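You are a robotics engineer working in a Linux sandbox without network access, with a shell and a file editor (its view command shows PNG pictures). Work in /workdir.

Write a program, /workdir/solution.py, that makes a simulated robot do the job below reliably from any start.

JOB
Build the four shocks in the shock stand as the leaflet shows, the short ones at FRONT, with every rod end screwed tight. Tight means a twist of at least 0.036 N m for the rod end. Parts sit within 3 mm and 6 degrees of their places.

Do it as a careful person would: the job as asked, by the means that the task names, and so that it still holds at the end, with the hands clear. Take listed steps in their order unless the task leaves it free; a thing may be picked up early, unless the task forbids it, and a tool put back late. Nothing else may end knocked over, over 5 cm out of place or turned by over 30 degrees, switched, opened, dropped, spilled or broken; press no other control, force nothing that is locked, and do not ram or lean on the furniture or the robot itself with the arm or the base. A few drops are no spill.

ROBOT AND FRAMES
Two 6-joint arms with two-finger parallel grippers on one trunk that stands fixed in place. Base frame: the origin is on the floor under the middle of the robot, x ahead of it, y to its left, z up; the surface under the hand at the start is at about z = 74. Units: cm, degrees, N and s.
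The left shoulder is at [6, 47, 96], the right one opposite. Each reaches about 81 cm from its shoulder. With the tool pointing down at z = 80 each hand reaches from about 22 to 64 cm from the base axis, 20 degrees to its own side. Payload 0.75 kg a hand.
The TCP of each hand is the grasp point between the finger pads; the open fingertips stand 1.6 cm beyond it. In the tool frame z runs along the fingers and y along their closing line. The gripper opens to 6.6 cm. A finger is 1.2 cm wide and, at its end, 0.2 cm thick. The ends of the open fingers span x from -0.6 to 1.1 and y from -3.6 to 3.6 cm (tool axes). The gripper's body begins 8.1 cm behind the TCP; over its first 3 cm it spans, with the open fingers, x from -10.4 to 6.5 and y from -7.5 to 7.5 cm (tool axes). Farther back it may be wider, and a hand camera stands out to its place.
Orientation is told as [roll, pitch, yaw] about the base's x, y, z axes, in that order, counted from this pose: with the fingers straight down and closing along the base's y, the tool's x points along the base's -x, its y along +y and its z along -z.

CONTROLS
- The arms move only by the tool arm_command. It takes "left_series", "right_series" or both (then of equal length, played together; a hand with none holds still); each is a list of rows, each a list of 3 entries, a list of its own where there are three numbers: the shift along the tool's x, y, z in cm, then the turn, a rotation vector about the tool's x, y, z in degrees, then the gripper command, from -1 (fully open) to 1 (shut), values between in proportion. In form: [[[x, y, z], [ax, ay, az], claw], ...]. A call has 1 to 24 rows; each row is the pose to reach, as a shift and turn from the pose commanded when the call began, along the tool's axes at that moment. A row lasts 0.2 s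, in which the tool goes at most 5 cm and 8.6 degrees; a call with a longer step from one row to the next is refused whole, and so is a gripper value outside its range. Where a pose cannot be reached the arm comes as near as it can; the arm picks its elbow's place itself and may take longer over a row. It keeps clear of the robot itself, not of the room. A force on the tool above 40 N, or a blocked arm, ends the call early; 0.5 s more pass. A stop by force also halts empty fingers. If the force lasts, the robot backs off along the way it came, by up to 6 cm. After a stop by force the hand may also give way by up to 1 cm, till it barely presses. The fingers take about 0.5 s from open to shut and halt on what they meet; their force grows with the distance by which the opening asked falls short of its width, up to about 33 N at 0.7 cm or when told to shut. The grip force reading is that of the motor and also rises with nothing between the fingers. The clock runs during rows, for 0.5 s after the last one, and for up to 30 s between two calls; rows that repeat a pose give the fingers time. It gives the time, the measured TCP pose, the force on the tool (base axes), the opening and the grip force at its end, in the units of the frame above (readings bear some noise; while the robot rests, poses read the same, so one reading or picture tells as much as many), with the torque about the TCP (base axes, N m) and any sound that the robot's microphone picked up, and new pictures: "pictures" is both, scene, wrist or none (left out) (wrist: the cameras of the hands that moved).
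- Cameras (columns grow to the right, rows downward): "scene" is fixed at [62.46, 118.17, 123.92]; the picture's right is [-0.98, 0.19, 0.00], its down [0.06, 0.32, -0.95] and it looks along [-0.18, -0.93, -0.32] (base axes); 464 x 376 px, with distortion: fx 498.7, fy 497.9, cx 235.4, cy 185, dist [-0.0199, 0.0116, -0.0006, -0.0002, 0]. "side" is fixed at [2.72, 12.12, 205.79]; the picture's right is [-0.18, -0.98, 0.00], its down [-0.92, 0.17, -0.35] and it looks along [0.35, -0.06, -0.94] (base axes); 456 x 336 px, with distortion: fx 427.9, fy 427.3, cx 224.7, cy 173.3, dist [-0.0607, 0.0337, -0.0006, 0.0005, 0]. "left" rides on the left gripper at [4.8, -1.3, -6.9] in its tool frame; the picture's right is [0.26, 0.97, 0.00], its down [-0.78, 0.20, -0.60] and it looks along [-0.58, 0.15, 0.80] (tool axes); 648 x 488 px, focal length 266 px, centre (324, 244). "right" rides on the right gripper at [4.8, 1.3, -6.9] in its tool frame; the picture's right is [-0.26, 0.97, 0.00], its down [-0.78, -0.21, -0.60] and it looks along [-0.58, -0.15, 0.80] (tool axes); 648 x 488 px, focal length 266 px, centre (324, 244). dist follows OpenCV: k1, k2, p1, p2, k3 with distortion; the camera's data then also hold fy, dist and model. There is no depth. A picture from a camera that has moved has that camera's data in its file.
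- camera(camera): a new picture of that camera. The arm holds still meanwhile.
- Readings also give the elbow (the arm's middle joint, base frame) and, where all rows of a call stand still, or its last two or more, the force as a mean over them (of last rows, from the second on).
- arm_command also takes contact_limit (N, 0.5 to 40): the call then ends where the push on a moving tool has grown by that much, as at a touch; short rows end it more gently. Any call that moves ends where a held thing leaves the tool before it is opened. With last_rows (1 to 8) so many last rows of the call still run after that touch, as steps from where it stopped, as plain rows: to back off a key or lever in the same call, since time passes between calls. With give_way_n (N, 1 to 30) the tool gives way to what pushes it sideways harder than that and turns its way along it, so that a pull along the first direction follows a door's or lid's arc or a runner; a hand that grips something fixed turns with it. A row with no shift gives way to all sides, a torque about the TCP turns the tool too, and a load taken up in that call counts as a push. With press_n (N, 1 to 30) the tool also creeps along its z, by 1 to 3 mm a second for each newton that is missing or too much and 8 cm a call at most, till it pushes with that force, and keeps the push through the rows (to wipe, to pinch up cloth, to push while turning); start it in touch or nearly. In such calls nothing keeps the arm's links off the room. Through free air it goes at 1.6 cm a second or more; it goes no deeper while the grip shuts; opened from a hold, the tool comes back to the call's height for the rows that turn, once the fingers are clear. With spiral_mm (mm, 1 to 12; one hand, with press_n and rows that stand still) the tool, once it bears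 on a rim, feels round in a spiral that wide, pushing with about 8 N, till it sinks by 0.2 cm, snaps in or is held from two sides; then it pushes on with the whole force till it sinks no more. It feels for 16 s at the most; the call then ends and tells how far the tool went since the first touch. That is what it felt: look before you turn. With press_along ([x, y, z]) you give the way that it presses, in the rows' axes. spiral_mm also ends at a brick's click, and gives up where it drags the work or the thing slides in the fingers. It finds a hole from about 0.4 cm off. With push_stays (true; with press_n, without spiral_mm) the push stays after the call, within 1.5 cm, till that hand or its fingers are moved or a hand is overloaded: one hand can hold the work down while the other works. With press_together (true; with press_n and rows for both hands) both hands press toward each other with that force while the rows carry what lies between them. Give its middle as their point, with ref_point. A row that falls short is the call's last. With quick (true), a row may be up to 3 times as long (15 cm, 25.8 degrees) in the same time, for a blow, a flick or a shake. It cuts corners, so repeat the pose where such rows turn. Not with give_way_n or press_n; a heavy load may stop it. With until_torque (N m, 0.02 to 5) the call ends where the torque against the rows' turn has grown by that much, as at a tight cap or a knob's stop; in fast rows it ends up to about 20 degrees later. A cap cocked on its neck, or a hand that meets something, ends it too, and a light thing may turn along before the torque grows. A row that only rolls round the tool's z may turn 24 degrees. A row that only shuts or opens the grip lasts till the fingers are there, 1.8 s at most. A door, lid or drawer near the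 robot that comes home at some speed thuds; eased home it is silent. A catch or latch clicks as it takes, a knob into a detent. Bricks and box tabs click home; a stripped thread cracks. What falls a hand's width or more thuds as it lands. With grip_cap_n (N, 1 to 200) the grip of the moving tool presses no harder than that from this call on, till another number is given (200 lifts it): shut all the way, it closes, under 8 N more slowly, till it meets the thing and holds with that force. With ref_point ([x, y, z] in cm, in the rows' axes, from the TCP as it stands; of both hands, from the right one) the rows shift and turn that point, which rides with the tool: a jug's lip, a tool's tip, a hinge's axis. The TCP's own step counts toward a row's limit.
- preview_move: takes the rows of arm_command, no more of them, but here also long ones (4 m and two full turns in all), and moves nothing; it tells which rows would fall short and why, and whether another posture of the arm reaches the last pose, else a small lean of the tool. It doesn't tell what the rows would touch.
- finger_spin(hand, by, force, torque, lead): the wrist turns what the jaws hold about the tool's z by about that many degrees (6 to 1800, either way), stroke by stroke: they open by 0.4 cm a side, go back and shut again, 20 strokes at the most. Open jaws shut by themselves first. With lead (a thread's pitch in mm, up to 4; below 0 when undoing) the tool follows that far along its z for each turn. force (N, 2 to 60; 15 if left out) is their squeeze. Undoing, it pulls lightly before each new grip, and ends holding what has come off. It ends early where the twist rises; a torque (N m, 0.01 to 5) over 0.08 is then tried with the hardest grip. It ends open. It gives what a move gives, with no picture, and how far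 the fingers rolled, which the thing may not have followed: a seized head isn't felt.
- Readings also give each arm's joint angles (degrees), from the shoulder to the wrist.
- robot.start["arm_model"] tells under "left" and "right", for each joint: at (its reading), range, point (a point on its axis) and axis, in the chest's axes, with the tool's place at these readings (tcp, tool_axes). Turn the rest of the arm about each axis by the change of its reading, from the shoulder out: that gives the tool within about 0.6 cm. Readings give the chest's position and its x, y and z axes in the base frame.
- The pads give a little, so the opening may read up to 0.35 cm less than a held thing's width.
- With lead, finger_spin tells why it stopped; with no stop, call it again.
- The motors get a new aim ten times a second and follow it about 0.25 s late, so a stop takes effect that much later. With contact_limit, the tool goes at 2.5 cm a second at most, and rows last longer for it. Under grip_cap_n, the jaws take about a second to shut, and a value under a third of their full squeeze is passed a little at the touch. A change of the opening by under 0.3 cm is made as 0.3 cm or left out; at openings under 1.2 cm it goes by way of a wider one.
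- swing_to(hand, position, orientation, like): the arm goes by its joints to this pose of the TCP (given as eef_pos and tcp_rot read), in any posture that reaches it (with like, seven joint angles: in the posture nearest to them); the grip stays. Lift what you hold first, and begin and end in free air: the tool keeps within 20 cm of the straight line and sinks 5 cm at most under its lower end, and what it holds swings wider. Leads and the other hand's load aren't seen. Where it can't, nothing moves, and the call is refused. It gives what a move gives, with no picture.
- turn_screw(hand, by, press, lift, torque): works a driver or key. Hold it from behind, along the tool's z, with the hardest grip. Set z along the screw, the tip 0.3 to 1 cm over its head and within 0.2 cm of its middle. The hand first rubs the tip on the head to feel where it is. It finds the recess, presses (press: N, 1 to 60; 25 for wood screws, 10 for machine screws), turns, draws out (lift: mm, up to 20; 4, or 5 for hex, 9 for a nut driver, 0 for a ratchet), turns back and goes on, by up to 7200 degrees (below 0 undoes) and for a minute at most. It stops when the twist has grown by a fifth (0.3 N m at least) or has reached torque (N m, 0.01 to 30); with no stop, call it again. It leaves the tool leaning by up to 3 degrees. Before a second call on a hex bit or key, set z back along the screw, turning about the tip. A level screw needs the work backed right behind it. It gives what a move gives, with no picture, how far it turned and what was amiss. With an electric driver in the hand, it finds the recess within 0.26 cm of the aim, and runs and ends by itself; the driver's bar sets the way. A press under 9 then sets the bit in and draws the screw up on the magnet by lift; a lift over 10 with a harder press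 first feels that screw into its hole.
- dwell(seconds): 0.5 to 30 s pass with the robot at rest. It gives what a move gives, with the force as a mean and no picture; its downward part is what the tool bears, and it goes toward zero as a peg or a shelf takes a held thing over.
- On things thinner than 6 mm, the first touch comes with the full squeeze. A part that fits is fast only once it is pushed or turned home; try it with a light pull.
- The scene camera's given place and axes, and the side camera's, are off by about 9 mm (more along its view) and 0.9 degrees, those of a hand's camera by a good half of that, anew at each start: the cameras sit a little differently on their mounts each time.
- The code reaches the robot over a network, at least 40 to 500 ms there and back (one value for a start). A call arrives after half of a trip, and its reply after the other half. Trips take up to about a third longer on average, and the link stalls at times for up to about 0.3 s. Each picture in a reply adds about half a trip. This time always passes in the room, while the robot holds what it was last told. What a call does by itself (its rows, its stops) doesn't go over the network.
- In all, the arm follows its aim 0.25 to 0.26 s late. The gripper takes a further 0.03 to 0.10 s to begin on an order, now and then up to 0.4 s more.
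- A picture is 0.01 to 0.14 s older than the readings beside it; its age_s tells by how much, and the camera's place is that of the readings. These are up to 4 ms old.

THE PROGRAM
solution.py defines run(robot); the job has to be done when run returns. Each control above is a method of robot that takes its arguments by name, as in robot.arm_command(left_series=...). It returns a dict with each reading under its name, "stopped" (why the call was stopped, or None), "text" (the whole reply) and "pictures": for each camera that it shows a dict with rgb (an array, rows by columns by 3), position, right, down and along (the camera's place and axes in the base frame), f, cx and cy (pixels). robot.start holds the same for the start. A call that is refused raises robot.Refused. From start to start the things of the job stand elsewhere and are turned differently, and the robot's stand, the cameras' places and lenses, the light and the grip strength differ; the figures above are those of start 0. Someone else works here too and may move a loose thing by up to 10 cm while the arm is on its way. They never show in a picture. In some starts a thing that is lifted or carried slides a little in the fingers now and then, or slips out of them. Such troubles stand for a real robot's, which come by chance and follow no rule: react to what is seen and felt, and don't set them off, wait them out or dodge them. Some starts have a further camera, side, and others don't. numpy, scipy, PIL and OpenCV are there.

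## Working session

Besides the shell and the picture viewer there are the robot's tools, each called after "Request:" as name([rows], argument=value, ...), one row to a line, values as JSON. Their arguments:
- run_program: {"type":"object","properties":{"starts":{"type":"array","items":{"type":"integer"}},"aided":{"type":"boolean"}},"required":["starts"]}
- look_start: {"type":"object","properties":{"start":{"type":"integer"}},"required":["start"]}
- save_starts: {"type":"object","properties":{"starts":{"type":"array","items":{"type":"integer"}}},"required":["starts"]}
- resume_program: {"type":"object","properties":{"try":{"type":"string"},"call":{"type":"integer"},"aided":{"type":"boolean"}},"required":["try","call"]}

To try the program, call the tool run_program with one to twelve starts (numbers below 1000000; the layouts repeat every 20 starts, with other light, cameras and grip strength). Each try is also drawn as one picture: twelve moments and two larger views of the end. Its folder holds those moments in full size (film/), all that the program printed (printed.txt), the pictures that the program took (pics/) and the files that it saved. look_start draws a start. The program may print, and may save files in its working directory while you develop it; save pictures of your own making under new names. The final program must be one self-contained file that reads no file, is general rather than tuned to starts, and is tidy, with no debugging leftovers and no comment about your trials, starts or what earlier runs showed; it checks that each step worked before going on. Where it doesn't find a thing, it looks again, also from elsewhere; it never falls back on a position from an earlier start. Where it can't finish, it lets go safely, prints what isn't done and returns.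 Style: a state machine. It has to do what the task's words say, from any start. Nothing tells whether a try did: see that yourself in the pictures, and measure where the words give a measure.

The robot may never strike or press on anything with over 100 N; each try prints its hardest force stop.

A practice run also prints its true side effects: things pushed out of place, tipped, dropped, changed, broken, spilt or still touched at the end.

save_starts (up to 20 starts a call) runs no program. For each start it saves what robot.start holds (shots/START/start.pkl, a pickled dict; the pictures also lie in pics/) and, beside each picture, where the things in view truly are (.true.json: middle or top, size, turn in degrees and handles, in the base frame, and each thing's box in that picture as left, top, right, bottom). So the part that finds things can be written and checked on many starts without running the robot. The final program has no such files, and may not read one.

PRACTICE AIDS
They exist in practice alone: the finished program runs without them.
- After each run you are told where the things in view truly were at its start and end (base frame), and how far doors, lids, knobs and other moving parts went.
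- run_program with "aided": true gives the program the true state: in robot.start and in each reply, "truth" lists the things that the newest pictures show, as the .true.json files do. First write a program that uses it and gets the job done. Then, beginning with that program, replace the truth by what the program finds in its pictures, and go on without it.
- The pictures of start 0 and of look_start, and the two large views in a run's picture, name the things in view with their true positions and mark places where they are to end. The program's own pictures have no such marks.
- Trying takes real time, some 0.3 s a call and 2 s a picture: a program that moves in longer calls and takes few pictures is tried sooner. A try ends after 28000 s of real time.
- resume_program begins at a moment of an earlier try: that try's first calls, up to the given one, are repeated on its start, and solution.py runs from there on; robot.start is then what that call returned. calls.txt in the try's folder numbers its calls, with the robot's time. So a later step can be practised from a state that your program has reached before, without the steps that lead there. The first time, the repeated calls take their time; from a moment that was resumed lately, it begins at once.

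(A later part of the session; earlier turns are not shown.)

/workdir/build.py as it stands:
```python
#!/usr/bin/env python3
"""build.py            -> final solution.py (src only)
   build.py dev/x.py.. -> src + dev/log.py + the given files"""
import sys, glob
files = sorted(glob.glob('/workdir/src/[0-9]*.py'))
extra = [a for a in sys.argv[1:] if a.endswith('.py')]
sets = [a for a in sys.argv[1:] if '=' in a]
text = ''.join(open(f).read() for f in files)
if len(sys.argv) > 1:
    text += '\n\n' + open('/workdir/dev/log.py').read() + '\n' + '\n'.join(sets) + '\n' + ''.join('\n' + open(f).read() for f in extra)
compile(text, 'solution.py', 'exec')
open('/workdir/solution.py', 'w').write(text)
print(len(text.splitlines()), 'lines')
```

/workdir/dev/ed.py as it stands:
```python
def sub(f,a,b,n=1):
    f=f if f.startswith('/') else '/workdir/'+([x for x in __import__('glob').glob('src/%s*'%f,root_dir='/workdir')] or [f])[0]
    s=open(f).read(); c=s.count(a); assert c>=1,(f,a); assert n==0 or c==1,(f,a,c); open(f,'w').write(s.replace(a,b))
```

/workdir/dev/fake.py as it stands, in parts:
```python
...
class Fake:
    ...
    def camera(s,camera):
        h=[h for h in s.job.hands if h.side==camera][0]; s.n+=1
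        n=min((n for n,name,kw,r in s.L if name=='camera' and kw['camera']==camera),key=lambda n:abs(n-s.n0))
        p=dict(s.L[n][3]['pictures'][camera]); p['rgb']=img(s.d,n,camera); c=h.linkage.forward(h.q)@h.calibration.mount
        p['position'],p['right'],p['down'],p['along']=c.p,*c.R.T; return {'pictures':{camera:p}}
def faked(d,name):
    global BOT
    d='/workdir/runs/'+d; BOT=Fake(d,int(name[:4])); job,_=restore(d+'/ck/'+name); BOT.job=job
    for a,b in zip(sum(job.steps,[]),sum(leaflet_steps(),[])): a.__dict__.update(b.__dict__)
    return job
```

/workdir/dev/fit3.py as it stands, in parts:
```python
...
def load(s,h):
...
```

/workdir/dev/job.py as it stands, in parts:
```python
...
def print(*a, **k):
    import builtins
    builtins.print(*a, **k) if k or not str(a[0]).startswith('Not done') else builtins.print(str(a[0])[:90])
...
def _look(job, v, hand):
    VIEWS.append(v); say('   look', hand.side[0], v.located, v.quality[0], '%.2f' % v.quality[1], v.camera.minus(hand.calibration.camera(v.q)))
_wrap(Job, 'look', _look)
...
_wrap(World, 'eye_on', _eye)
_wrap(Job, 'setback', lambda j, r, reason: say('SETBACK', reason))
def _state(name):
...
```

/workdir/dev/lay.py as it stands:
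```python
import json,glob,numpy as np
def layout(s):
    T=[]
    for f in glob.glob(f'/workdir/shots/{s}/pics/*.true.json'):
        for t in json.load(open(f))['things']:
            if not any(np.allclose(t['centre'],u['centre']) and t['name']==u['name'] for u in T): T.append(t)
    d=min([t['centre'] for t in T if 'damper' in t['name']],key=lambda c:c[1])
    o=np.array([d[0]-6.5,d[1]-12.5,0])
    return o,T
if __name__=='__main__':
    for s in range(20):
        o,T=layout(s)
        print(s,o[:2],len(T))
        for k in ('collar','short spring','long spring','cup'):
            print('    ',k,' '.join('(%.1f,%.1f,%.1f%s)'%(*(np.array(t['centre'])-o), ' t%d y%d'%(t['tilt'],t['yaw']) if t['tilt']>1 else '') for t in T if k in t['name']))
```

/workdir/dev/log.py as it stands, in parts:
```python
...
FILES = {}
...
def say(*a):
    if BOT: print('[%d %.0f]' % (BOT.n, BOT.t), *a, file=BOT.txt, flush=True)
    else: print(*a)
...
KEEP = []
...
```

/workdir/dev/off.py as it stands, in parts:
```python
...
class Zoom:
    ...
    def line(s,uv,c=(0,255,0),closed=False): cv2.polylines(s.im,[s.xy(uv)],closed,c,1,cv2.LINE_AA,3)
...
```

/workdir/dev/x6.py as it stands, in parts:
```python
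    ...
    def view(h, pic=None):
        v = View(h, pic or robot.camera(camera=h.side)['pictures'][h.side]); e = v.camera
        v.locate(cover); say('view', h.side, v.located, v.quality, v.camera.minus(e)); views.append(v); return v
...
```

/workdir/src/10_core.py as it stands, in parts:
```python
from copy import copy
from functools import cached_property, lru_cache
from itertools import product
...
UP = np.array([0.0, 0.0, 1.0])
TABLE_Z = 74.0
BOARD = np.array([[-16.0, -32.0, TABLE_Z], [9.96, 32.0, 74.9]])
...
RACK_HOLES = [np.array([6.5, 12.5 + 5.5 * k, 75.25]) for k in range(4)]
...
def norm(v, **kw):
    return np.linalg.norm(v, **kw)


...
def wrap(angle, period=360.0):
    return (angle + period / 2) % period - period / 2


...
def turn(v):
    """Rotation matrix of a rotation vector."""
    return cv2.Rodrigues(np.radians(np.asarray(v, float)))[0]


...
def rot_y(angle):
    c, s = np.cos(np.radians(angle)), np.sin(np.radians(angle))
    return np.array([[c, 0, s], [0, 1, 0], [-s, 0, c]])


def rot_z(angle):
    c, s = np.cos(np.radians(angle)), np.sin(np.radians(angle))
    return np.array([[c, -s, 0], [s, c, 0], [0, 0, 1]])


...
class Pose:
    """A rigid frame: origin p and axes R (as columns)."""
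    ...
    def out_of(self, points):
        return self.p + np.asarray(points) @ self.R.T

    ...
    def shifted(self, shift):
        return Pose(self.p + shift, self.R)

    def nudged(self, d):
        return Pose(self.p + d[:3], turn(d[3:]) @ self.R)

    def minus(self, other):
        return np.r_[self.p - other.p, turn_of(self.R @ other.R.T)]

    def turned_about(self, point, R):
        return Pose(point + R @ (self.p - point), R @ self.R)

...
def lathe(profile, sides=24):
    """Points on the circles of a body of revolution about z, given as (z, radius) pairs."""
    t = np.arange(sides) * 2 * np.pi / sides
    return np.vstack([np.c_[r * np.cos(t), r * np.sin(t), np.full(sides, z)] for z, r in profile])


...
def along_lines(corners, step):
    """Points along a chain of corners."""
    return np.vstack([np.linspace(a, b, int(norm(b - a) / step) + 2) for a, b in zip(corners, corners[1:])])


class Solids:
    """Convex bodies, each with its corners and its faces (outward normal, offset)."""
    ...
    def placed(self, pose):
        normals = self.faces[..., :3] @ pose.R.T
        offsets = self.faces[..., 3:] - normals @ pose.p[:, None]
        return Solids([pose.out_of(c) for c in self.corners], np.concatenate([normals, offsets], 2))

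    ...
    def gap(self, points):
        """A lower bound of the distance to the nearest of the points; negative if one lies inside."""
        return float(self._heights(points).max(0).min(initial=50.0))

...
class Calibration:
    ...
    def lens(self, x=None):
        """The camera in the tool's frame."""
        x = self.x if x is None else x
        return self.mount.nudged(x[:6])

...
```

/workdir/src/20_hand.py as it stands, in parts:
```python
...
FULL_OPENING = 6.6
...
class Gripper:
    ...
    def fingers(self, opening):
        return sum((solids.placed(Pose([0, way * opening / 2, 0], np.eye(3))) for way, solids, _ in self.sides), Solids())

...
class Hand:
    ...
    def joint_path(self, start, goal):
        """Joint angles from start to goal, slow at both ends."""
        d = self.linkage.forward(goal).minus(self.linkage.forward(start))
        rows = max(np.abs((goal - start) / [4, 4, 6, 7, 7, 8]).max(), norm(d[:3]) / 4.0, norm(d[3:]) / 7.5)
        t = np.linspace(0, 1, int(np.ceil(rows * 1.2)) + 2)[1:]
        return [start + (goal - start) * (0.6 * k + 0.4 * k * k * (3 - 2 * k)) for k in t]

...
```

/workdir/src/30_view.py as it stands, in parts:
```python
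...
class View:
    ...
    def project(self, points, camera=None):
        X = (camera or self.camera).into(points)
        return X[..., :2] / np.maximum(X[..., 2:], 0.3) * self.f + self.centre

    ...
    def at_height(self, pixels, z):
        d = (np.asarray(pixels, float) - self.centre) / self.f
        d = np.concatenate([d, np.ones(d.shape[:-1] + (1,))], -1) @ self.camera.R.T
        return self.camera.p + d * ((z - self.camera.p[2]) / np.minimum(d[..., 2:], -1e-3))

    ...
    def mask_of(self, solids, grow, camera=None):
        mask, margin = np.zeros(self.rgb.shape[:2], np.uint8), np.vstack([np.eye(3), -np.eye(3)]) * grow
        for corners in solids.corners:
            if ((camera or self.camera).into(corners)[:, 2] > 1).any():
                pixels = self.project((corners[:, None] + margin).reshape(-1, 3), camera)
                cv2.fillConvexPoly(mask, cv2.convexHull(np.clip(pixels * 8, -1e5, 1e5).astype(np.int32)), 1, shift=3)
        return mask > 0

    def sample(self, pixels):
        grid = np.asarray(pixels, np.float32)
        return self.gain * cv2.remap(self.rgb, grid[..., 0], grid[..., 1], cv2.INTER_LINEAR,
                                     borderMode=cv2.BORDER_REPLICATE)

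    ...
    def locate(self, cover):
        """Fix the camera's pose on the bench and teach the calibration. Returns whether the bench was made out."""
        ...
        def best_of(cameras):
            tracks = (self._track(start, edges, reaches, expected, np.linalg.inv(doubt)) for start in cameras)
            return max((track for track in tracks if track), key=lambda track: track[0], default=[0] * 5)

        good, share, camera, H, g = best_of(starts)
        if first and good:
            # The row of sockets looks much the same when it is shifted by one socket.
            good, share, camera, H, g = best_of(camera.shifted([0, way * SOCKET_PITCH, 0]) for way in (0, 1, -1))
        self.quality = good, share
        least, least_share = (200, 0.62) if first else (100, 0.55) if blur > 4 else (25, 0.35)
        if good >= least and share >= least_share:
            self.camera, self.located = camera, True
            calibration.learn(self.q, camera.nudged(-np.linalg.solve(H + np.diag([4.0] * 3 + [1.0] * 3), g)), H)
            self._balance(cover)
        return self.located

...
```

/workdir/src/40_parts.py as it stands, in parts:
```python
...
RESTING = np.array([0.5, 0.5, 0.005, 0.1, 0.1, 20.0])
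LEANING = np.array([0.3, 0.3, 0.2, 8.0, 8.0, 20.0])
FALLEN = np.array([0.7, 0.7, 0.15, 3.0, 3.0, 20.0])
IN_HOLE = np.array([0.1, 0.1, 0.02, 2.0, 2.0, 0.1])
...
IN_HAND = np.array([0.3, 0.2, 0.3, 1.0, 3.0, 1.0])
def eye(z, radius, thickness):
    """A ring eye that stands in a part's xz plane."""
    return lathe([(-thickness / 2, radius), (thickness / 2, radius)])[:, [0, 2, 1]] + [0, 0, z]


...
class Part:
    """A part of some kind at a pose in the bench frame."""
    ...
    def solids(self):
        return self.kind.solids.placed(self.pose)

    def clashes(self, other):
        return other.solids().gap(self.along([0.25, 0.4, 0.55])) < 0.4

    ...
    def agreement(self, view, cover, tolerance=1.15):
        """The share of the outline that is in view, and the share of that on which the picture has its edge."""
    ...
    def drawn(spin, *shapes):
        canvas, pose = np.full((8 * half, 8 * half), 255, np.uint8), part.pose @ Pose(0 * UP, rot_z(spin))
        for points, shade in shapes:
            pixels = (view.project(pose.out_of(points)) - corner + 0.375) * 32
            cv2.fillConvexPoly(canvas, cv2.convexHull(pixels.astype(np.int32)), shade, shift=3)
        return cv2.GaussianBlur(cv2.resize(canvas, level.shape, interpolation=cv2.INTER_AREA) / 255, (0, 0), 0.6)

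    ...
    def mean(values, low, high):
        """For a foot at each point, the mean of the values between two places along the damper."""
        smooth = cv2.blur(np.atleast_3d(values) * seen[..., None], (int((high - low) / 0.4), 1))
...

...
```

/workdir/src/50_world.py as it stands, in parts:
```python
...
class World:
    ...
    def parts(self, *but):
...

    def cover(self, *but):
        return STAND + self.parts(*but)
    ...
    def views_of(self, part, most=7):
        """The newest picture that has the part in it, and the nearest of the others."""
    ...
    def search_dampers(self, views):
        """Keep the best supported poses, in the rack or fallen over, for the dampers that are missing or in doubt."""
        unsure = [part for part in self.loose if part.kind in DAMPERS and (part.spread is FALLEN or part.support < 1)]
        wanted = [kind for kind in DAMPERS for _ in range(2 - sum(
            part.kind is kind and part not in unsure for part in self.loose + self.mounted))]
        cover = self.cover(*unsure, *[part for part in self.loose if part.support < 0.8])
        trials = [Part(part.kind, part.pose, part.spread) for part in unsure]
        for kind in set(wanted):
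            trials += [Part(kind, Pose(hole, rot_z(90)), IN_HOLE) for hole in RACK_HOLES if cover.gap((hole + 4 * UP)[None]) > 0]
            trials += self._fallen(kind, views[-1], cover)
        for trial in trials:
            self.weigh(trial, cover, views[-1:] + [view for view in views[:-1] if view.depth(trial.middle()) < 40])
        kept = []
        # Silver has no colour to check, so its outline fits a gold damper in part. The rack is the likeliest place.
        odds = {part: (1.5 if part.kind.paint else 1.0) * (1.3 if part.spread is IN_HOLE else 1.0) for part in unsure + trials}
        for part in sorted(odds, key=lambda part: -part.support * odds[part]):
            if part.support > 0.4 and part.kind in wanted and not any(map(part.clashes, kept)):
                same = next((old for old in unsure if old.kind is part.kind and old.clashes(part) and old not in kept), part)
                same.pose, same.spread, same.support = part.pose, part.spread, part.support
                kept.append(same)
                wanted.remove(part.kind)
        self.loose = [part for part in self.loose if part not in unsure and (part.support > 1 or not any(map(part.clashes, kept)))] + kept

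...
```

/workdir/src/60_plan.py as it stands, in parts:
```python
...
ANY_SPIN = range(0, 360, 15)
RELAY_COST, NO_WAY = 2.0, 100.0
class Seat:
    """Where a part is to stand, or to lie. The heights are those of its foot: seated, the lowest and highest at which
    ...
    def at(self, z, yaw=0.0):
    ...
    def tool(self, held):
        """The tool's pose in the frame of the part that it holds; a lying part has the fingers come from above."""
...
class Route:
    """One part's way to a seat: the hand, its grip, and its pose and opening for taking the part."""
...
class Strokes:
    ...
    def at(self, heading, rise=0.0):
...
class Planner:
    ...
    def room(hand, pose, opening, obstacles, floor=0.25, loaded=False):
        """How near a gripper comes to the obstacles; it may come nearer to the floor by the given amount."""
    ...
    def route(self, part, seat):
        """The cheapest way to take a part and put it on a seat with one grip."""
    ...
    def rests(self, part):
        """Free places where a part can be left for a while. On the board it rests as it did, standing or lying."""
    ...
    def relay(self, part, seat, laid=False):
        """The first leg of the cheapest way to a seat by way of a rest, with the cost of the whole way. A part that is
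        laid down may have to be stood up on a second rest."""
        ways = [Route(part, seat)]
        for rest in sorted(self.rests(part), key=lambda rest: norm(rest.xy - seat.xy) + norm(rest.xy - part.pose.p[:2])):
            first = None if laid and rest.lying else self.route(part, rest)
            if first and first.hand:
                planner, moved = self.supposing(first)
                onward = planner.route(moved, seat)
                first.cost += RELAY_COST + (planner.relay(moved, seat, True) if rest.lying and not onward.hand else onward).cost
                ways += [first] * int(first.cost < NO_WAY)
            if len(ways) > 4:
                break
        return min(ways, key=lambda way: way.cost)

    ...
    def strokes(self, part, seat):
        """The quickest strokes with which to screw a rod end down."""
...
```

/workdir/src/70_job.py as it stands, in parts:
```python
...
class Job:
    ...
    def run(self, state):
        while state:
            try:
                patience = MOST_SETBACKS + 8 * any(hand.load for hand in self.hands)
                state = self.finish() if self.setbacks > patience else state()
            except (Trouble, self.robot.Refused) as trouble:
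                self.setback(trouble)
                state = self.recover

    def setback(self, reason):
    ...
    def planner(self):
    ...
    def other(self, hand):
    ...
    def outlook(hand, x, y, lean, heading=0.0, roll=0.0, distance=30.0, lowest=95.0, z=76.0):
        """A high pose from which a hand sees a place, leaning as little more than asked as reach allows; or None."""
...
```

```bash
cd /workdir && sed -n 912,920p solution.py; awk 'length>120{print FILENAME":"FNR": "$0}' src/*.py | sed 's/^src\///'
```

```text
            else:
                profile = view.profiles(uv[k], normal[k], reach, (-1, 0, 1)).mean(0)
            level = paint(*profile.T).T if paint else None
            strength = level[:, :-4] - level[:, 4:] if paint else norm(profile[:, :-4] - profile[:, 4:], axis=2) / 12
            offset, found[k] = strongest_edges(profile, strength, reach)
            uv[k] += offset[:, None] * normal[k]
        return local[found], uv[found], normal[found], len(found), seen.mean()

    def in_picture(self, view):
20_hand.py:37:         return sum((solids.placed(Pose([0, way * opening / 2, 0], np.eye(3))) for way, solids, _ in self.sides), Solids())
20_hand.py:46:         body = [along_lines(corners[[0, 1, 3, 2, 0, 4, 5, 1, 5, 7, 3, 7, 6, 2, 6, 4]], 1.5) for corners in self.body.corners]
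30_view.py:54:         self.blind = self.mask_of(hand.gripper.fingers(hand.opening), grow, calibration.lens()) | self.mask_of(other, 0.15)
30_view.py:141:             starts += [expected.nudged(s * way[:, k] * np.sqrt(size[k]) / scale) for k in (3, 4, 5) for s in (-1.2, 1.2)]
40_parts.py:214:     """A held part as the pictures have it, or None. It may have slid in the fingers or swung about their closing line."""
40_parts.py:222:         part = Part(kind, expected.turned_about(tool.out_of(UP), turn(swing * tool.R[:, 1])).shifted(-sink * UP), IN_HAND)
40_parts.py:252:         model = drawn(spin, (eye(0.63, 0.52, 0.57), 0), (eye(0.63, 0.33, 0.04) + face, 255), (eye(0.63, 0.2, 0.04) + face, 100))
40_parts.py:260:         return [(np.eye(3), RESTING)] + [(rot_z(yaw) @ rot_y(tilt), LEANING) for yaw in range(0, 360, 45) for tilt in (28, 55)]
40_parts.py:298:             if (level == TABLE_Z and abs(inside) < 2.5) if spread is LEANING else (inside < 0.3) == (level == TABLE_Z) or abs(inside) < 0.6:
40_parts.py:331:     free, middle, peaks = np.where(known, 0, 1).astype(np.float32), view.at_height(view.centre * [1, 0.6], BOARD[1, 2]), []
40_parts.py:339:             yield Part(kind, Pose(view.at_height(view.project(foot + 4 * R[:, 2]), ground + 1.1) - 4 * R[:, 2], R), FALLEN)
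50_world.py:78:         """Count a failure against a part. One that few pictures bore out is forgotten, to be found anew if it is there."""
50_world.py:86:         views = [view] + [old for old in self.views_of(part, 4) if old is not view and part.agreement(old, cover)[1] > 0.6]
50_world.py:88:         poses = [part.pose @ Pose(0 * UP, rot_z(spin)).turned_about(part.kind.middle, rot_y(flip)) for spin in spins for flip in flips]
50_world.py:107:         return min((np.abs(new.sample(new.project(P + facing.R @ [0, y, z])[None]) - colours).mean(), z) for y, z in shifts)[1]
50_world.py:120:         """How the eye of the rod end on a seat is turned, from a picture between the fingers; None if it is not there."""
50_world.py:173:             trials += [Part(kind, Pose(hole, rot_z(90)), IN_HOLE) for hole in RACK_HOLES if cover.gap((hole + 4 * UP)[None]) > 0]
50_world.py:179:         odds = {part: (1.5 if part.kind.paint else 1.0) * (1.3 if part.spread is IN_HOLE else 1.0) for part in unsure + trials}
50_world.py:182:                 same = next((old for old in unsure if old.kind is part.kind and old.clashes(part) and old not in kept), part)
50_world.py:186:         self.loose = [part for part in self.loose if part not in unsure and (part.support > 1 or not any(map(part.clashes, kept)))] + kept
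50_world.py:189:         """The few poses of a fallen damper that suit a picture best; propped up on something, it is nearer to the camera."""
60_plan.py:25:         self.levels = np.linspace(lowest, highest, int((highest - lowest) / 0.6) + 2 + (name is None)) if highest > lowest else [lowest]
60_plan.py:50:         columns.append([Seat(kind, (0.0, y), *rest, "the %s of shock %d" % (kind.name, n + 1)) for kind, *rest in heights])
60_plan.py:78:                  (kind.bulk[2][1] - 3.0, 1.2, 1.96, ANY_SPIN, 4.0, 0.75), (kind.bulk[2][1] + 0.4, 1.1, 0.38, ANY_SPIN, 5.0, 0.55)]
60_plan.py:246:         for rest in sorted(self.rests(part), key=lambda rest: norm(rest.xy - seat.xy) + norm(rest.xy - part.pose.p[:2])):
60_plan.py:251:                 first.cost += RELAY_COST + (planner.relay(moved, seat, True) if rest.lying and not onward.hand else onward).cost
60_plan.py:299:             need = min([2.0] + [room - 0.15 + 0.3 * norm(pose.minus(end) * [1, 1, 0, 0.15, 0.15, 0.15]) for end, room in ends])
60_plan.py:308:             path = rise[1:] + rise[1:][-1:] + hand.joint_path(rise[-1], fall[-1]) + (fall[::-1] if len(fall) > 1 else [])
60_plan.py:344:             points = np.vstack([points, seat.at(0.0).out_of(lathe([(seat.seated - 2.5, 1.0), (seat.seated - 4.5, 1.0)], 6))])
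70_job.py:50:         return [seat for seat, tries in self.tighten_tries.items() if seat in self.filled and seat not in self.tight and tries < 4]
70_job.py:64:         crowded = min(planner.room(hand, pose, FULL_OPENING, other.solids(), 50.0, True) for pose in (goal, *later)) < 2.5
70_job.py:86:         view.locate(sum((h.load.kind.solids.placed(h.pose() @ h.held) for h in self.hands if h.load), self.world.parts()))
70_job.py:342:             pose = self.outlook(hand, *seat.xy, 30, heading, distance=20, lowest=92, z=seat.seated + seat.kind.height / 2)
70_job.py:399:             if any(part.kind is self.route.part.kind and part not in known and part.support > 0.7 for part in self.world.loose):
70_job.py:461:         low = min(np.arange(strokes.first - 10, strokes.last, -5), key=lambda heading: abs(wrap(heading + 5 - eye, 180)))
70_job.py:516:         undone += [seat.name + " is not tight" for seat in self.steps[-1] if seat in self.filled and seat not in self.tight]
```

```bash
cd /workdir && python3 - <<'E'
exec(open('dev/ed.py').read())
sub('40','len(found), seen.mean()','len(found), seen.sum() / max(len(seen), 1)')
sub('20','''        return sum((solids.placed(Pose([0, way * opening / 2, 0], np.eye(3))) for way, solids, _ in self.sides), Solids())
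''','''        both = (solids.placed(Pose([0, way * opening / 2, 0], np.eye(3))) for way, solids, _ in self.sides)
        return sum(both, Solids())
''')
sub('20','''        body = [along_lines(corners[[0, 1, 3, 2, 0, 4, 5, 1, 5, 7, 3, 7, 6, 2, 6, 4]], 1.5) for corners in self.body.corners]
''','''        tour = [0, 1, 3, 2, 0, 4, 5, 1, 5, 7, 3, 7, 6, 2, 6, 4]
        body = [along_lines(corners[tour], 1.5) for corners in self.body.corners]
''')
sub('30','''        self.blind = self.mask_of(hand.gripper.fingers(hand.opening), grow, calibration.lens()) | self.mask_of(other, 0.15)
''','''        self.blind = self.mask_of(hand.gripper.fingers(hand.opening), grow, calibration.lens())
        self.blind |= self.mask_of(other, 0.15)
''')
sub('30','''            starts += [expected.nudged(s * way[:, k] * np.sqrt(size[k]) / scale) for k in (3, 4, 5) for s in (-1.2, 1.2)]
''','''            starts += [expected.nudged(s * way[:, k] * np.sqrt(size[k]) / scale)
                       for k in (3, 4, 5) for s in (-1.2, 1.2)]
''')
sub('30','''        self.quality = good, share
''','')
sub('40','''"""A held part as the pictures have it, or None. It may have slid in the fingers or swung about their closing line."""''','''"""A held part as the pictures have it, or None. It may have slid, or swung about the fingers' closing line."""''')
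sub('40','''        part = Part(kind, expected.turned_about(tool.out_of(UP), turn(swing * tool.R[:, 1])).shifted(-sink * UP), IN_HAND)
''','''        swung = expected.turned_about(tool.out_of(UP), turn(swing * tool.R[:, 1]))
        part = Part(kind, swung.shifted(-sink * UP), IN_HAND)
''')
sub('40','''        model = drawn(spin, (eye(0.63, 0.52, 0.57), 0), (eye(0.63, 0.33, 0.04) + face, 255), (eye(0.63, 0.2, 0.04) + face, 100))
''','''        model = drawn(spin, (eye(0.63, 0.52, 0.57), 0), (eye(0.63, 0.33, 0.04) + face, 255),
                      (eye(0.63, 0.2, 0.04) + face, 100))
''')
sub('40','''        return [(np.eye(3), RESTING)] + [(rot_z(yaw) @ rot_y(tilt), LEANING) for yaw in range(0, 360, 45) for tilt in (28, 55)]
''','''        leaning = [(rot_z(yaw) @ rot_y(tilt), LEANING) for yaw in range(0, 360, 45) for tilt in (28, 55)]
        return [(np.eye(3), RESTING)] + leaning
''')
sub('40','''            if (level == TABLE_Z and abs(inside) < 2.5) if spread is LEANING else (inside < 0.3) == (level == TABLE_Z) or abs(inside) < 0.6:
''','''            on_edge = level == TABLE_Z and abs(inside) < 2.5
            on_level = (inside < 0.3) == (level == TABLE_Z) or abs(inside) < 0.6
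            if on_edge if spread is LEANING else on_level:
''')
sub('40','''    free, middle, peaks = np.where(known, 0, 1).astype(np.float32), view.at_height(view.centre * [1, 0.6], BOARD[1, 2]), []
''','''    free, peaks = np.where(known, 0, 1).astype(np.float32), []
    middle = view.at_height(view.centre * [1, 0.6], BOARD[1, 2])
''')
sub('40','''            yield Part(kind, Pose(view.at_height(view.project(foot + 4 * R[:, 2]), ground + 1.1) - 4 * R[:, 2], R), FALLEN)
''','''            body = view.at_height(view.project(foot + 4 * R[:, 2]), ground + 1.1)
            yield Part(kind, Pose(body - 4 * R[:, 2], R), FALLEN)
''')
sub('50','''One that few pictures bore out is forgotten, to be found anew if it is there."""''','''One that few pictures bear out is forgotten, to be found anew."""''')
sub('50','''        views = [view] + [old for old in self.views_of(part, 4) if old is not view and part.agreement(old, cover)[1] > 0.6]
''','''        older = [old for old in self.views_of(part, 4) if old is not view]
        views = [view] + [old for old in older if part.agreement(old, cover)[1] > 0.6]
''')
sub('50','''        poses = [part.pose @ Pose(0 * UP, rot_z(spin)).turned_about(part.kind.middle, rot_y(flip)) for spin in spins for flip in flips]
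''','''        poses = [part.pose @ Pose(0 * UP, rot_z(spin)).turned_about(part.kind.middle, rot_y(flip))
                 for spin in spins for flip in flips]
''')
sub('50','''        return min((np.abs(new.sample(new.project(P + facing.R @ [0, y, z])[None]) - colours).mean(), z) for y, z in shifts)[1]
''','''        return min((np.abs(new.sample(new.project(P + facing.R @ [0, y, z])[None]) - colours).mean(), z)
                   for y, z in shifts)[1]
''')
sub('50','''"""How the eye of the rod end on a seat is turned, from a picture between the fingers; None if it is not there."""''','''"""How the eye of the rod end on a seat is turned, as seen between the fingers; None if it is not there."""''')
sub('50','''        for kind in set(wanted):
            trials += [Part(kind, Pose(hole, rot_z(90)), IN_HOLE) for hole in RACK_HOLES if cover.gap((hole + 4 * UP)[None]) > 0]
''','''        holes = [hole for hole in RACK_HOLES if cover.gap((hole + 4 * UP)[None]) > 0]
        for kind in set(wanted):
            trials += [Part(kind, Pose(hole, rot_z(90)), IN_HOLE) for hole in holes]
''')
sub('50','''        odds = {part: (1.5 if part.kind.paint else 1.0) * (1.3 if part.spread is IN_HOLE else 1.0) for part in unsure + trials}
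''','''        odds = {part: (1.5 if part.kind.paint else 1.0) * (1.3 if part.spread is IN_HOLE else 1.0)
                for part in unsure + trials}
''')
sub('50','''                same = next((old for old in unsure if old.kind is part.kind and old.clashes(part) and old not in kept), part)
''','''                rivals = (old for old in unsure if old.kind is part.kind and old.clashes(part) and old not in kept)
                same = next(rivals, part)
''')
sub('50','''        self.loose = [part for part in self.loose if part not in unsure and (part.support > 1 or not any(map(part.clashes, kept)))] + kept
''','''        others = [part for part in self.loose if part not in unsure]
        self.loose = [part for part in others if part.support > 1 or not any(map(part.clashes, kept))] + kept
''')
sub('50','''"""The few poses of a fallen damper that suit a picture best; propped up on something, it is nearer to the camera."""''','''"""The few poses of a fallen damper that suit a picture best; if propped up, it is nearer to the camera."""''')
sub('60','''        self.levels = np.linspace(lowest, highest, int((highest - lowest) / 0.6) + 2 + (name is None)) if highest > lowest else [lowest]
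''','''        count = int((highest - lowest) / 0.6) + 2 + (name is None) if highest > lowest else 1
        self.levels = np.linspace(lowest, highest, count)
''')
sub('60','''        columns.append([Seat(kind, (0.0, y), *rest, "the %s of shock %d" % (kind.name, n + 1)) for kind, *rest in heights])
''','''        columns.append([Seat(kind, (0.0, y), *rest, "the %s of shock %d" % (kind.name, n + 1))
                        for kind, *rest in heights])
''')
sub('60','''                 (kind.bulk[2][1] - 3.0, 1.2, 1.96, ANY_SPIN, 4.0, 0.75), (kind.bulk[2][1] + 0.4, 1.1, 0.38, ANY_SPIN, 5.0, 0.55)]
''','''                 (kind.bulk[2][1] - 3.0, 1.2, 1.96, ANY_SPIN, 4.0, 0.75),
                 (kind.bulk[2][1] + 0.4, 1.1, 0.38, ANY_SPIN, 5.0, 0.55)]
''')
sub('60','''        ways = [Route(part, seat)]
        for rest in sorted(self.rests(part), key=lambda rest: norm(rest.xy - seat.xy) + norm(rest.xy - part.pose.p[:2])):
''','''        ways, here = [Route(part, seat)], part.pose.p[:2]
        for rest in sorted(self.rests(part), key=lambda rest: norm(rest.xy - seat.xy) + norm(rest.xy - here)):
''')
sub('60','''                first.cost += RELAY_COST + (planner.relay(moved, seat, True) if rest.lying and not onward.hand else onward).cost
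''','''                if rest.lying and not onward.hand:
                    onward = planner.relay(moved, seat, True)
                first.cost += RELAY_COST + onward.cost
''')
sub('60','''            need = min([2.0] + [room - 0.15 + 0.3 * norm(pose.minus(end) * [1, 1, 0, 0.15, 0.15, 0.15]) for end, room in ends])
            return self.room(hand, pose, opening, obstacles, 0.0, True) - need
''','''            needs = [room - 0.15 + 0.3 * norm(pose.minus(end) * [1, 1, 0, 0.15, 0.15, 0.15]) for end, room in ends]
            return self.room(hand, pose, opening, obstacles, 0.0, True) - min(2.0, *needs)
''')
sub('60','''            path = rise[1:] + rise[1:][-1:] + hand.joint_path(rise[-1], fall[-1]) + (fall[::-1] if len(fall) > 1 else [])
''','''            path = rise[1:] + rise[1:][-1:] + hand.joint_path(rise[-1], fall[-1])
            path += fall[::-1] if len(fall) > 1 else []
''')
sub('60','''            points = np.vstack([points, seat.at(0.0).out_of(lathe([(seat.seated - 2.5, 1.0), (seat.seated - 4.5, 1.0)], 6))])
''','''            points = np.vstack([points, seat.at(seat.seated).out_of(lathe([(-2.5, 1.0), (-4.5, 1.0)], 6))])
''')
sub('70','''        return [seat for seat, tries in self.tighten_tries.items() if seat in self.filled and seat not in self.tight and tries < 4]
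''','''        return [seat for seat, tries in self.tighten_tries.items()
                if seat in self.filled and seat not in self.tight and tries < 4]
''')
sub('70','''        crowded = min(planner.room(hand, pose, FULL_OPENING, other.solids(), 50.0, True) for pose in (goal, *later)) < 2.5
        path = None if crowded and not other.load else''','''        room = min(planner.room(hand, pose, FULL_OPENING, other.solids(), 50.0, True) for pose in (goal, *later))
        path = None if room < 2.5 and not other.load else''')
sub('70','''        view.locate(sum((h.load.kind.solids.placed(h.pose() @ h.held) for h in self.hands if h.load), self.world.parts()))
''','''        loads = (each.load.kind.solids.placed(each.pose() @ each.held) for each in self.hands if each.load)
        view.locate(sum(loads, self.world.parts()))
''')
sub('70','''            pose = self.outlook(hand, *seat.xy, 30, heading, distance=20, lowest=92, z=seat.seated + seat.kind.height / 2)
''','''            middle = seat.seated + seat.kind.height / 2
            pose = self.outlook(hand, *seat.xy, 30, heading, distance=20, lowest=92, z=middle)
''')
sub('70','''            if any(part.kind is self.route.part.kind and part not in known and part.support > 0.7 for part in self.world.loose):
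''','''            new = [part for part in self.world.loose if part not in known]
            if any(part.kind is self.route.part.kind and part.support > 0.7 for part in new):
''')
sub('70','''        low = min(np.arange(strokes.first - 10, strokes.last, -5), key=lambda heading: abs(wrap(heading + 5 - eye, 180)))
''','''        headings = np.arange(strokes.first - 10, strokes.last, -5)
        low = min(headings, key=lambda heading: abs(wrap(heading + 5 - eye, 180)))
''')
sub('70','''        undone += [seat.name + " is not tight" for seat in self.steps[-1] if seat in self.filled and seat not in self.tight]
''','''        undone += [seat.name + " is not tight" for seat in self.turns if seat in self.filled and seat not in self.tight]
''')
sub('10','''from copy import copy
''','''"""Builds the four shocks in the shock stand: dampers, collars, springs, cups, then rod ends, screwed tight.

The hands' cameras find the stand, calibrate each arm against its edges and locate the parts by their outlines.
One hand at a time takes a part to its seat, while the other one's camera shows how it sits in the fingers.
Each step is checked before the next; a part that is moved, missed or dropped is looked for and taken again.
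The state machine is the class Job at the end of the file.
"""

from copy import copy
''')
sub('/workdir/dev/job.py', "v.located, v.quality[0], '%.2f' % v.quality[1], v.camera", "v.located, v.camera")
E
awk 'length>120{print FILENAME":"FNR": "$0}' src/*.py; grep -n quality dev/*.py | cut -c1-100; cat dev/fake.py | head -50; ls dev
```

```text
dev/t_lock.py:16:                h.take_reading([r for m,name,kw,r in L if m<=n and isinstance(r,dic
dev/x6.py:10:        v.locate(cover); say('view', h.side, v.located, v.quality, v.camera.minus(e)); 
# a stand-in robot for typos: goes where told, shows the newest logged picture of that hand
class Fake:
    class Refused(Exception): pass
    def __init__(s,d,n):
        s.d=d; s.L=readlog(d); s.n=n; s.t=0; s.truth=None; s.txt=sys.stdout; s.n0=n; s.width=1.03
    def reply(s,h,q,claw):
        r=dict(h.reply); P=h.linkage.forward(q); R=P.R@TOOL_DOWN
        r[h.side+'_joint angles']=list(np.insert(q,2,0)); r[h.side+'_eef_pos']=list(P.p); r[h.side+'_tcp_rot']=[bearing([R[2,2],R[2,1]]),-np.degrees(np.arcsin(R[2,0])),bearing(R[:2,0])]
        r[h.side+'_opening']=max((1-claw)*3.3,s.width); r['stopped']=None; r['text']=''; return r
    def arm_command(s,**k):
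        side=[x for x in k if 'series' in x][0][:-7]; h=[h for h in s.job.hands if h.side==side][0]; row=k[side+'_series'][-1]
        q=h.linkage.inverse(h.aim@Pose(row[0],turn(row[1]))); s.n+=1; return s.reply(h,q+h.sag_and_drag(q)[0],row[2])
    def swing_to(s,hand,**k):
        h=[h for h in s.job.hands if h.side==hand][0]; return s.reply(h,h.q,h.claw)
    def camera(s,camera):
        h=[h for h in s.job.hands if h.side==camera][0]; s.n+=1
        n=min((n for n,name,kw,r in s.L if name=='camera' and kw['camera']==camera),key=lambda n:abs(n-s.n0))
        p=dict(s.L[n][3]['pictures'][camera]); p['rgb']=img(s.d,n,camera); c=h.linkage.forward(h.q)@h.calibration.mount
        p['position'],p['right'],p['down'],p['along']=c.p,*c.R.T; return {'pictures':{camera:p}}
def faked(d,name):
    global BOT
    d='/workdir/runs/'+d; BOT=Fake(d,int(name[:4])); job,_=restore(d+'/ck/'+name); BOT.job=job
    for a,b in zip(sum(job.steps,[]),sum(leaflet_steps(),[])): a.__dict__.update(b.__dict__)
    return job
D.pkl
D2.pkl
base.py
col1.py
drop.py
e1.py
e2.py
e3.py
ed.py
fake.py
fall_set.py
fit0.py
fit1.py
fit2.py
fit3.py
fr.py
fr2.py
g1.py
g2.py
g3.py
g4.py
g5.py
grip.pkl
job.py
kin.py
kin0.py
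lay.py
log.py
m1.py
m2.py
mk_fall.py
mk_fall2.py
mont.py
off.py
plot.py
rd.py
t_app.py
t_black.py
t_core.py
t_cup.py
t_cup2.py
t_cup3.py
t_cup4.py
t_cup5.py
t_cup6.py
t_drop.py
t_eye.py
t_eye2.py
t_fall.py
t_fall2.py
t_fall3.py
t_fall4.py
t_fall5.py
t_find.py
t_fr.py
t_lock.py
t_path.py
t_plan.py
t_re.py
t_stand.py
t_str.py
t_x.py
t_yaw.py
t_yaw2.py
t_yaw3.py
util.py
x1.py
x2.py
x3.py
x4.py
x5.py
x6.py
xlib.py
```

```bash
cd /workdir && python3 - <<'E'
exec(open('dev/ed.py').read())
sub('70','''            except (Trouble, self.robot.Refused) as trouble:
                self.setback(trouble)
''','''            except (Trouble, self.robot.Refused, ValueError, cv2.error) as trouble:
                self.setback(trouble)
''')
sub('/workdir/dev/job.py', "say('SETBACK', reason))", "say('SETBACK', reason, traceback.format_exc() if isinstance(reason, (ValueError, cv2.error)) else ''))")
E
cat > /tmp/dry.py <<'E'
exec(open('/workdir/dev/off.py').read()); exec(open('/workdir/dev/fake.py').read())
import itertools
for pat in ('choose_','carry_','tighten_'):
    fs=sorted(glob.glob('/workdir/runs/024_start116/ck/*%s.pkl'%pat))
    for f in (fs[0],fs[len(fs)//2],fs[-1]):
        KEEP.clear(); FILES.clear()
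        job=faked('024_start116',os.path.basename(f)); st=getattr(job,pat[:-1])
        for i in range(3):
            try: st=st()
            except Trouble as t: print('  trouble',t); break
            if st is None: break
        print(os.path.basename(f), st and st.__name__)
E
time python3 /tmp/dry.py 2>&1 | tail -20; python3 build.py dev/job.py SETBACKS=40
```

```text
Setback: a short damper is not where it was
0049_choose_.pkl approach
Setback: a short spring is not where it was
0372_choose_.pkl approach
All four shocks are built and their rod ends are tight.
0774_choose_.pkl None
0056_carry_.pkl check
Setback: a short spring slipped from the fingers
0361_carry_.pkl check
0713_carry_.pkl insert
Setback: the rod end of shock 3 is stuck too high
0525_tighten_.pkl run_down
Setback: the rod end of shock 2 is stuck too high
0673_tighten_.pkl run_down
Setback: the rod end of shock 1 is stuck too high
0749_tighten_.pkl run_down
2424 lines
real	0m17.178s
user	0m17.153s
sys	0m0.174s
```

Request:
run_program(starts=[120,125,129,130])

```text
start 120: the program ran to its end; ended at 1396 s after 720 calls; force stops 0; side effects: none; picture: runs/025_start120/film.png
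truly, at the start (base frame, cm): short damper middle [51.5, 16.2, 80.4], turned -90.0 degrees; spring collar middle [35.0, 35.7, 74.4], turned -95.0 degrees; short spring middle [57.3, -14.5, 77.0], turned 55.0 degrees; spring cup middle [33.5, 6.9, 75.3], turned -90.0 degrees; short damper middle [51.5, 27.2, 80.4], turned -65.0 degrees; spring collar middle [33.5, 20.4, 75.3], turned -90.0 degrees; short spring middle [37.5, -22.5, 77.9], turned 45.0 degrees; spring cup middle [30.0, 1.3, 75.3], turned 36.0 degrees; long damper middle [51.5, 10.7, 81.2], turned -110.0 degrees; spring collar middle [33.5, 14.6, 75.3], turned -90.0 degrees; long spring middle [38.8, -27.4, 78.7], turned 71.0 degrees; spring cup middle [39.6, -16.2, 75.3], turned 1.0 degrees; long damper middle [51.5, 21.7, 81.2], turned -80.0 degrees; spring collar middle [42.5, 39.4, 74.4], turned -126.0 degrees; long spring middle [46.7, -30.3, 78.7], turned -114.0 degrees; spring cup middle [42.7, -20.5, 75.3], turned -87.0 degrees
truly, at the end (base frame, cm): short damper middle [45.0, 5.4, 81.2], turned -90.0 degrees; spring collar middle [45.1, -4.3, 78.7], turned 178.0 degrees; short spring middle [45.0, 5.3, 82.1], turned 76.0 degrees; spring cup middle [45.0, 5.4, 85.1], turned -82.0 degrees; short damper middle [45.0, 0.7, 81.2], turned -90.0 degrees; spring collar middle [45.0, 5.3, 78.7], turned -93.0 degrees; short spring middle [45.0, 0.6, 82.1], turned 49.0 degrees; spring cup middle [45.1, -4.2, 86.7], turned 48.0 degrees; long damper middle [45.1, -4.2, 82.0], turned -90.0 degrees; spring collar middle [45.0, -8.9, 78.7], turned -100.0 degrees; long spring middle [45.1, -4.3, 82.9], turned 117.0 degrees; spring cup middle [45.0, 0.6, 85.1], turned 48.0 degrees; long damper middle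 [45.0, -9.0, 82.0], turned -89.0 degrees; spring collar middle [45.0, 0.7, 78.7], turned 119.0 degrees; long spring middle [44.9, -8.9, 82.9], turned -84.0 degrees; spring cup middle [45.0, -9.0, 86.7], turned -72.0 degrees
In place: the short damper of shock 1
In place: the short damper of shock 2
In place: the long damper of shock 3
In place: the long damper of shock 4
In place: the collar of shock 1
In place: the collar of shock 4
Setback: the fingers missed a collar
In place: the collar of shock 3
In place: the collar of shock 2
In place: the long spring of shock 4
In place: the long spring of shock 3
In place: the short spring of shock 1
In place: the short spring of shock 2
In place: the cup of shock 3
In place: the cup of shock 1
In place: the cup of shock 4
In place: the cup of shock 2
In place: the rod end of shock 3
Tight: the rod end of shock 3
In place: the rod end of shock 4
Tight: the rod end of shock 4
In place: the rod end of shock 2
Tight: the rod end of shock 2
In place: the rod end of shock 1
Tight: the rod end of shock 1
All four shocks are built and their rod ends are tight.

start 125: the program ran to its end; ended at 2450 s after 1094 calls; force stops 0; side effects: none; picture: runs/025_start125/film.png
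truly, at the start (base frame, cm): short damper middle [51.5, 11.2, 80.4], turned -90.0 degrees; spring collar middle [33.5, 21.2, 75.3], turned -90.0 degrees; short spring middle [54.7, -26.8, 77.9], turned -89.0 degrees; spring cup middle [30.8, 1.5, 75.3], turned 72.0 degrees; short damper middle [51.5, 22.2, 80.4], turned -65.0 degrees; spring collar middle [33.5, 15.4, 75.3], turned -90.0 degrees; short spring middle [35.5, -15.9, 77.9], turned -46.0 degrees; spring cup middle [29.7, -27.6, 75.3], turned -139.0 degrees; long damper middle [51.5, 5.7, 81.2], turned -110.0 degrees; spring collar middle [33.5, 9.6, 75.3], turned -90.0 degrees; long spring middle [42.5, -41.8, 77.8], turned -27.0 degrees; spring cup middle [37.5, -21.0, 75.3], turned 122.0 degrees; long damper middle [51.5, 16.7, 81.2], turned -80.0 degrees; spring collar middle [41.0, 21.2, 75.3], turned -90.0 degrees; long spring middle [51.5, -45.8, 77.8], turned 35.0 degrees; spring cup middle [38.9, -25.9, 75.3], turned -54.0 degrees
truly, at the end (base frame, cm): short damper middle [45.0, 0.4, 81.2], turned -95.0 degrees; spring collar middle [44.9, -4.4, 78.7], turned -95.0 degrees; short spring middle [45.0, 0.4, 82.1], turned -55.0 degrees; spring cup middle [37.0, 1.0, 75.3], turned -164.0 degrees; short damper middle [45.0, -4.4, 81.2], turned -93.0 degrees; spring collar middle [45.0, -9.3, 78.7], turned -64.0 degrees; short spring middle [44.9, -4.4, 82.1], turned -13.0 degrees; spring cup middle [45.0, -14.0, 86.7], turned -114.0 degrees; long damper middle [45.0, -14.0, 82.0], turned -90.0 degrees; spring collar middle [44.9, -14.0, 78.7], turned -110.0 degrees; long spring middle [44.9, -9.3, 82.9], turned 1.0 degrees; spring cup middle [45.0, -4.4, 85.1], turned 153.0 degrees;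 long damper middle [45.0, -9.2, 82.0], turned -88.0 degrees; spring collar middle [44.9, 0.4, 78.7], turned -95.0 degrees; long spring middle [44.9, -14.0, 82.9], turned 76.0 degrees; spring cup middle [44.9, -9.3, 86.7], turned -28.0 degrees
In place: the short damper of shock 2
Setback: a short damper is not where it was
In place: the long damper of shock 3
In place: the long damper of shock 4
In place: the short damper of shock 1
In place: the collar of shock 4
In place: the collar of shock 1
In place: the collar of shock 2
In place: the collar of shock 3
In place: the long spring of shock 3
In place: the short spring of shock 1
In place: the short spring of shock 2
In place: the long spring of shock 4
Setback: a cup sits badly in the fingers
In place: the cup of shock 3
In place: the cup of shock 2
In place: the cup of shock 4
Setback: a cup sits badly in the fingers
Setback: a cup sits badly in the fingers
Setback: a cup sits badly in the fingers
Setback: a cup sits badly in the fingers
Setback: a cup sits badly in the fingers
Setback: a cup sits badly in the fingers
Setback: a cup sits badly in the fingers
Setback: a cup sits badly in the fingers
Setback: a cup sits badly in the fingers
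Setback: a cup sits badly in the fingers
Setback: a cup sits badly in the fingers
Setback: a cup sits badly in the fingers
Setback: a cup sits badly in the fingers
Setback: a cup sits badly in the fingers
Setback: a cup sits badly in the fingers
Setback: a cup sits badly in the fingers
Setback: a cup sits badly in the fingers
Setback: a cup sits badly in the fingers
Setback: a cup sits badly in the fingers
Setback: a cup sits badly in the fingers
Setback: a cup sits badly in the fingers
Setback: a cup sits badly in the fingers
Setback: a cup sits badly in the fingers
Setback: a cup sits badly in the fingers
Setback: a cup sits badly in the fingers
Not done: the cup of shock 1 is not in place; the rod end of shock 1 is not in place; the

start 129: the program ran to its end; ended at 1478 s after 738 calls; force stops 0; side effects: none; picture: runs/025_start129/film.png
truly, at the start (base frame, cm): short damper middle [51.5, 11.2, 80.4], turned -90.0 degrees; spring collar middle [33.5, 21.2, 75.3], turned -90.0 degrees; short spring middle [52.4, -18.4, 77.9], turned -89.0 degrees; spring cup middle [37.2, -15.1, 75.3], turned -107.0 degrees; short damper middle [51.5, 22.2, 80.4], turned -65.0 degrees; spring collar middle [33.5, 15.4, 75.3], turned -90.0 degrees; short spring middle [37.1, -28.5, 77.9], turned 156.0 degrees; spring cup middle [44.6, -28.0, 75.3], turned 172.0 degrees; long damper middle [51.5, 5.7, 81.2], turned -110.0 degrees; spring collar middle [33.5, 9.6, 75.3], turned -90.0 degrees; long spring middle [46.3, -44.3, 77.8], turned 96.0 degrees; spring cup middle [29.2, -9.2, 75.3], turned -159.0 degrees; long damper middle [51.5, 16.7, 81.2], turned -80.0 degrees; spring collar middle [29.4, 26.2, 74.9], turned -1.0 degrees; long spring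 middle [58.9, -33.4, 77.8], turned -135.0 degrees; spring cup middle [29.4, -15.5, 75.3], turned 111.0 degrees
truly, at the end (base frame, cm): short damper middle [45.1, 0.4, 81.2], turned -91.0 degrees; spring collar middle [45.2, -4.4, 78.7], turned -176.0 degrees; short spring middle [45.1, 0.4, 82.1], turned 118.0 degrees; spring cup middle [45.1, -4.5, 85.1], turned -110.0 degrees; short damper middle [45.1, -4.4, 81.2], turned -90.0 degrees; spring collar middle [45.1, -9.2, 78.7], turned -60.0 degrees; short spring middle [45.2, -4.5, 82.1], turned -176.0 degrees; spring cup middle [45.1, -9.1, 86.7], turned -178.0 degrees; long damper middle [45.1, -9.1, 82.0], turned -90.0 degrees; spring collar middle [45.0, -14.1, 78.7], turned -112.0 degrees; long spring middle [45.0, -14.1, 82.9], turned 133.0 degrees; spring cup middle [45.1, 0.4, 85.1], turned -32.0 degrees; long damper middle [45.0, -14.1, 82.0], turned -90.0 degrees; spring collar middle [45.1, 0.4, 78.7], turned -90.0 degrees; long spring middle [45.1, -9.1, 82.9], turned -107.0 degrees; spring cup middle [45.0, -14.1, 86.7], turned 87.0 degrees
In place: the short damper of shock 1
In place: the short damper of shock 2
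In place: the long damper of shock 3
Setback: a long damper cannot be taken as planned
Setback: a long damper cannot be taken as planned
In place: the long damper of shock 4
In place: the collar of shock 4
In place: the collar of shock 1
In place: the collar of shock 2
In place: the collar of shock 3
In place: the long spring of shock 3
In place: the long spring of shock 4
In place: the short spring of shock 2
In place: the short spring of shock 1
In place: the cup of shock 2
In place: the cup of shock 3
In place: the cup of shock 4
In place: the cup of shock 1
In place: the rod end of shock 3
Tight: the rod end of shock 3
In place: the rod end of shock 2
Tight: the rod end of shock 2
In place: the rod end of shock 4
Tight: the rod end of shock 4
In place: the rod end of shock 1
Tight: the rod end of shock 1
All four shocks are built and their rod ends are tight.

start 130: the program ran to its end; ended at 1754 s after 884 calls; force stops 0; side effects: none; picture: runs/025_start130/film.png
truly, at the start (base frame, cm): short damper middle [56.5, 16.2, 80.4], turned -90.0 degrees; spring collar middle [38.5, 26.2, 75.3], turned -90.0 degrees; short spring middle [62.1, -4.8, 77.0], turned -52.0 degrees; spring cup middle [45.9, -17.9, 75.3], turned 70.0 degrees; short damper middle [56.5, 27.2, 80.4], turned -65.0 degrees; spring collar middle [45.1, 37.6, 74.4], turned -86.0 degrees; short spring middle [46.6, -23.3, 77.9], turned 6.0 degrees; spring cup middle [37.6, 3.9, 75.3], turned -59.0 degrees; long damper middle [56.5, 10.7, 81.2], turned -110.0 degrees; spring collar middle [38.5, 14.6, 75.3], turned -90.0 degrees; long spring middle [48.9, -37.7, 75.2], turned 4.0 degrees; spring cup middle [38.5, -4.7, 75.3], turned -90.0 degrees; long damper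 middle [56.5, 21.7, 81.2], turned -80.0 degrees; spring collar middle [29.9, 30.0, 74.4], turned -25.0 degrees; long spring middle [55.1, -41.2, 77.8], turned 160.0 degrees; spring cup middle [38.5, -10.5, 75.3], turned -90.0 degrees
truly, at the end (base frame, cm): short damper middle [50.0, 5.4, 81.2], turned -90.0 degrees; spring collar middle [49.9, -4.2, 78.7], turned -113.0 degrees; short spring middle [50.0, 5.5, 82.1], turned -45.0 degrees; spring cup middle [49.9, -4.2, 86.7], turned 57.0 degrees; short damper middle [50.0, 0.7, 81.2], turned -89.0 degrees; spring collar middle [49.9, 5.5, 78.7], turned -123.0 degrees; short spring middle [50.0, 0.7, 82.1], turned 33.0 degrees; spring cup middle [50.0, 0.7, 85.1], turned -47.0 degrees; long damper middle [49.9, -4.2, 82.0], turned -90.0 degrees; spring collar middle [49.9, -9.0, 78.7], turned -80.0 degrees; long spring middle [49.9, -4.2, 82.9], turned -68.0 degrees; spring cup middle [50.0, 5.5, 85.1], turned -54.0 degrees; long damper middle [50.0, -9.0, 82.0], turned -88.0 degrees; spring collar middle [50.0, 0.7, 78.7], turned -16.0 degrees; long spring middle [49.9, -9.1, 82.9], turned -155.0 degrees; spring cup middle [49.9, -9.0, 86.7], turned -95.0 degrees
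In place: the short damper of shock 1
Setback: the left arm stopped: stopped in row 4 (left hand): the held thing left the tool; the commanded pose is now the measured one
Setback: a short damper slipped from the fingers
In place: the short damper of shock 2
In place: the long damper of shock 3
In place: the long damper of shock 4
In place: the collar of shock 1
In place: the collar of shock 4
In place: the collar of shock 2
In place: the collar of shock 3
In place: the long spring of shock 4
In place: the short spring of shock 2
In place: the short spring of shock 1
In place: the long spring of shock 3
In place: the cup of shock 4
In place: the cup of shock 1
In place: the cup of shock 3
In place: the cup of shock 2
In place: the rod end of shock 4
Tight: the rod end of shock 4
In place: the rod end of shock 3
Tight: the rod end of shock 3
In place: the rod end of shock 2
Tight: the rod end of shock 2
In place: the rod end of shock 1
Tight: the rod end of shock 1
All four shocks are built and their rod ends are tight.
```

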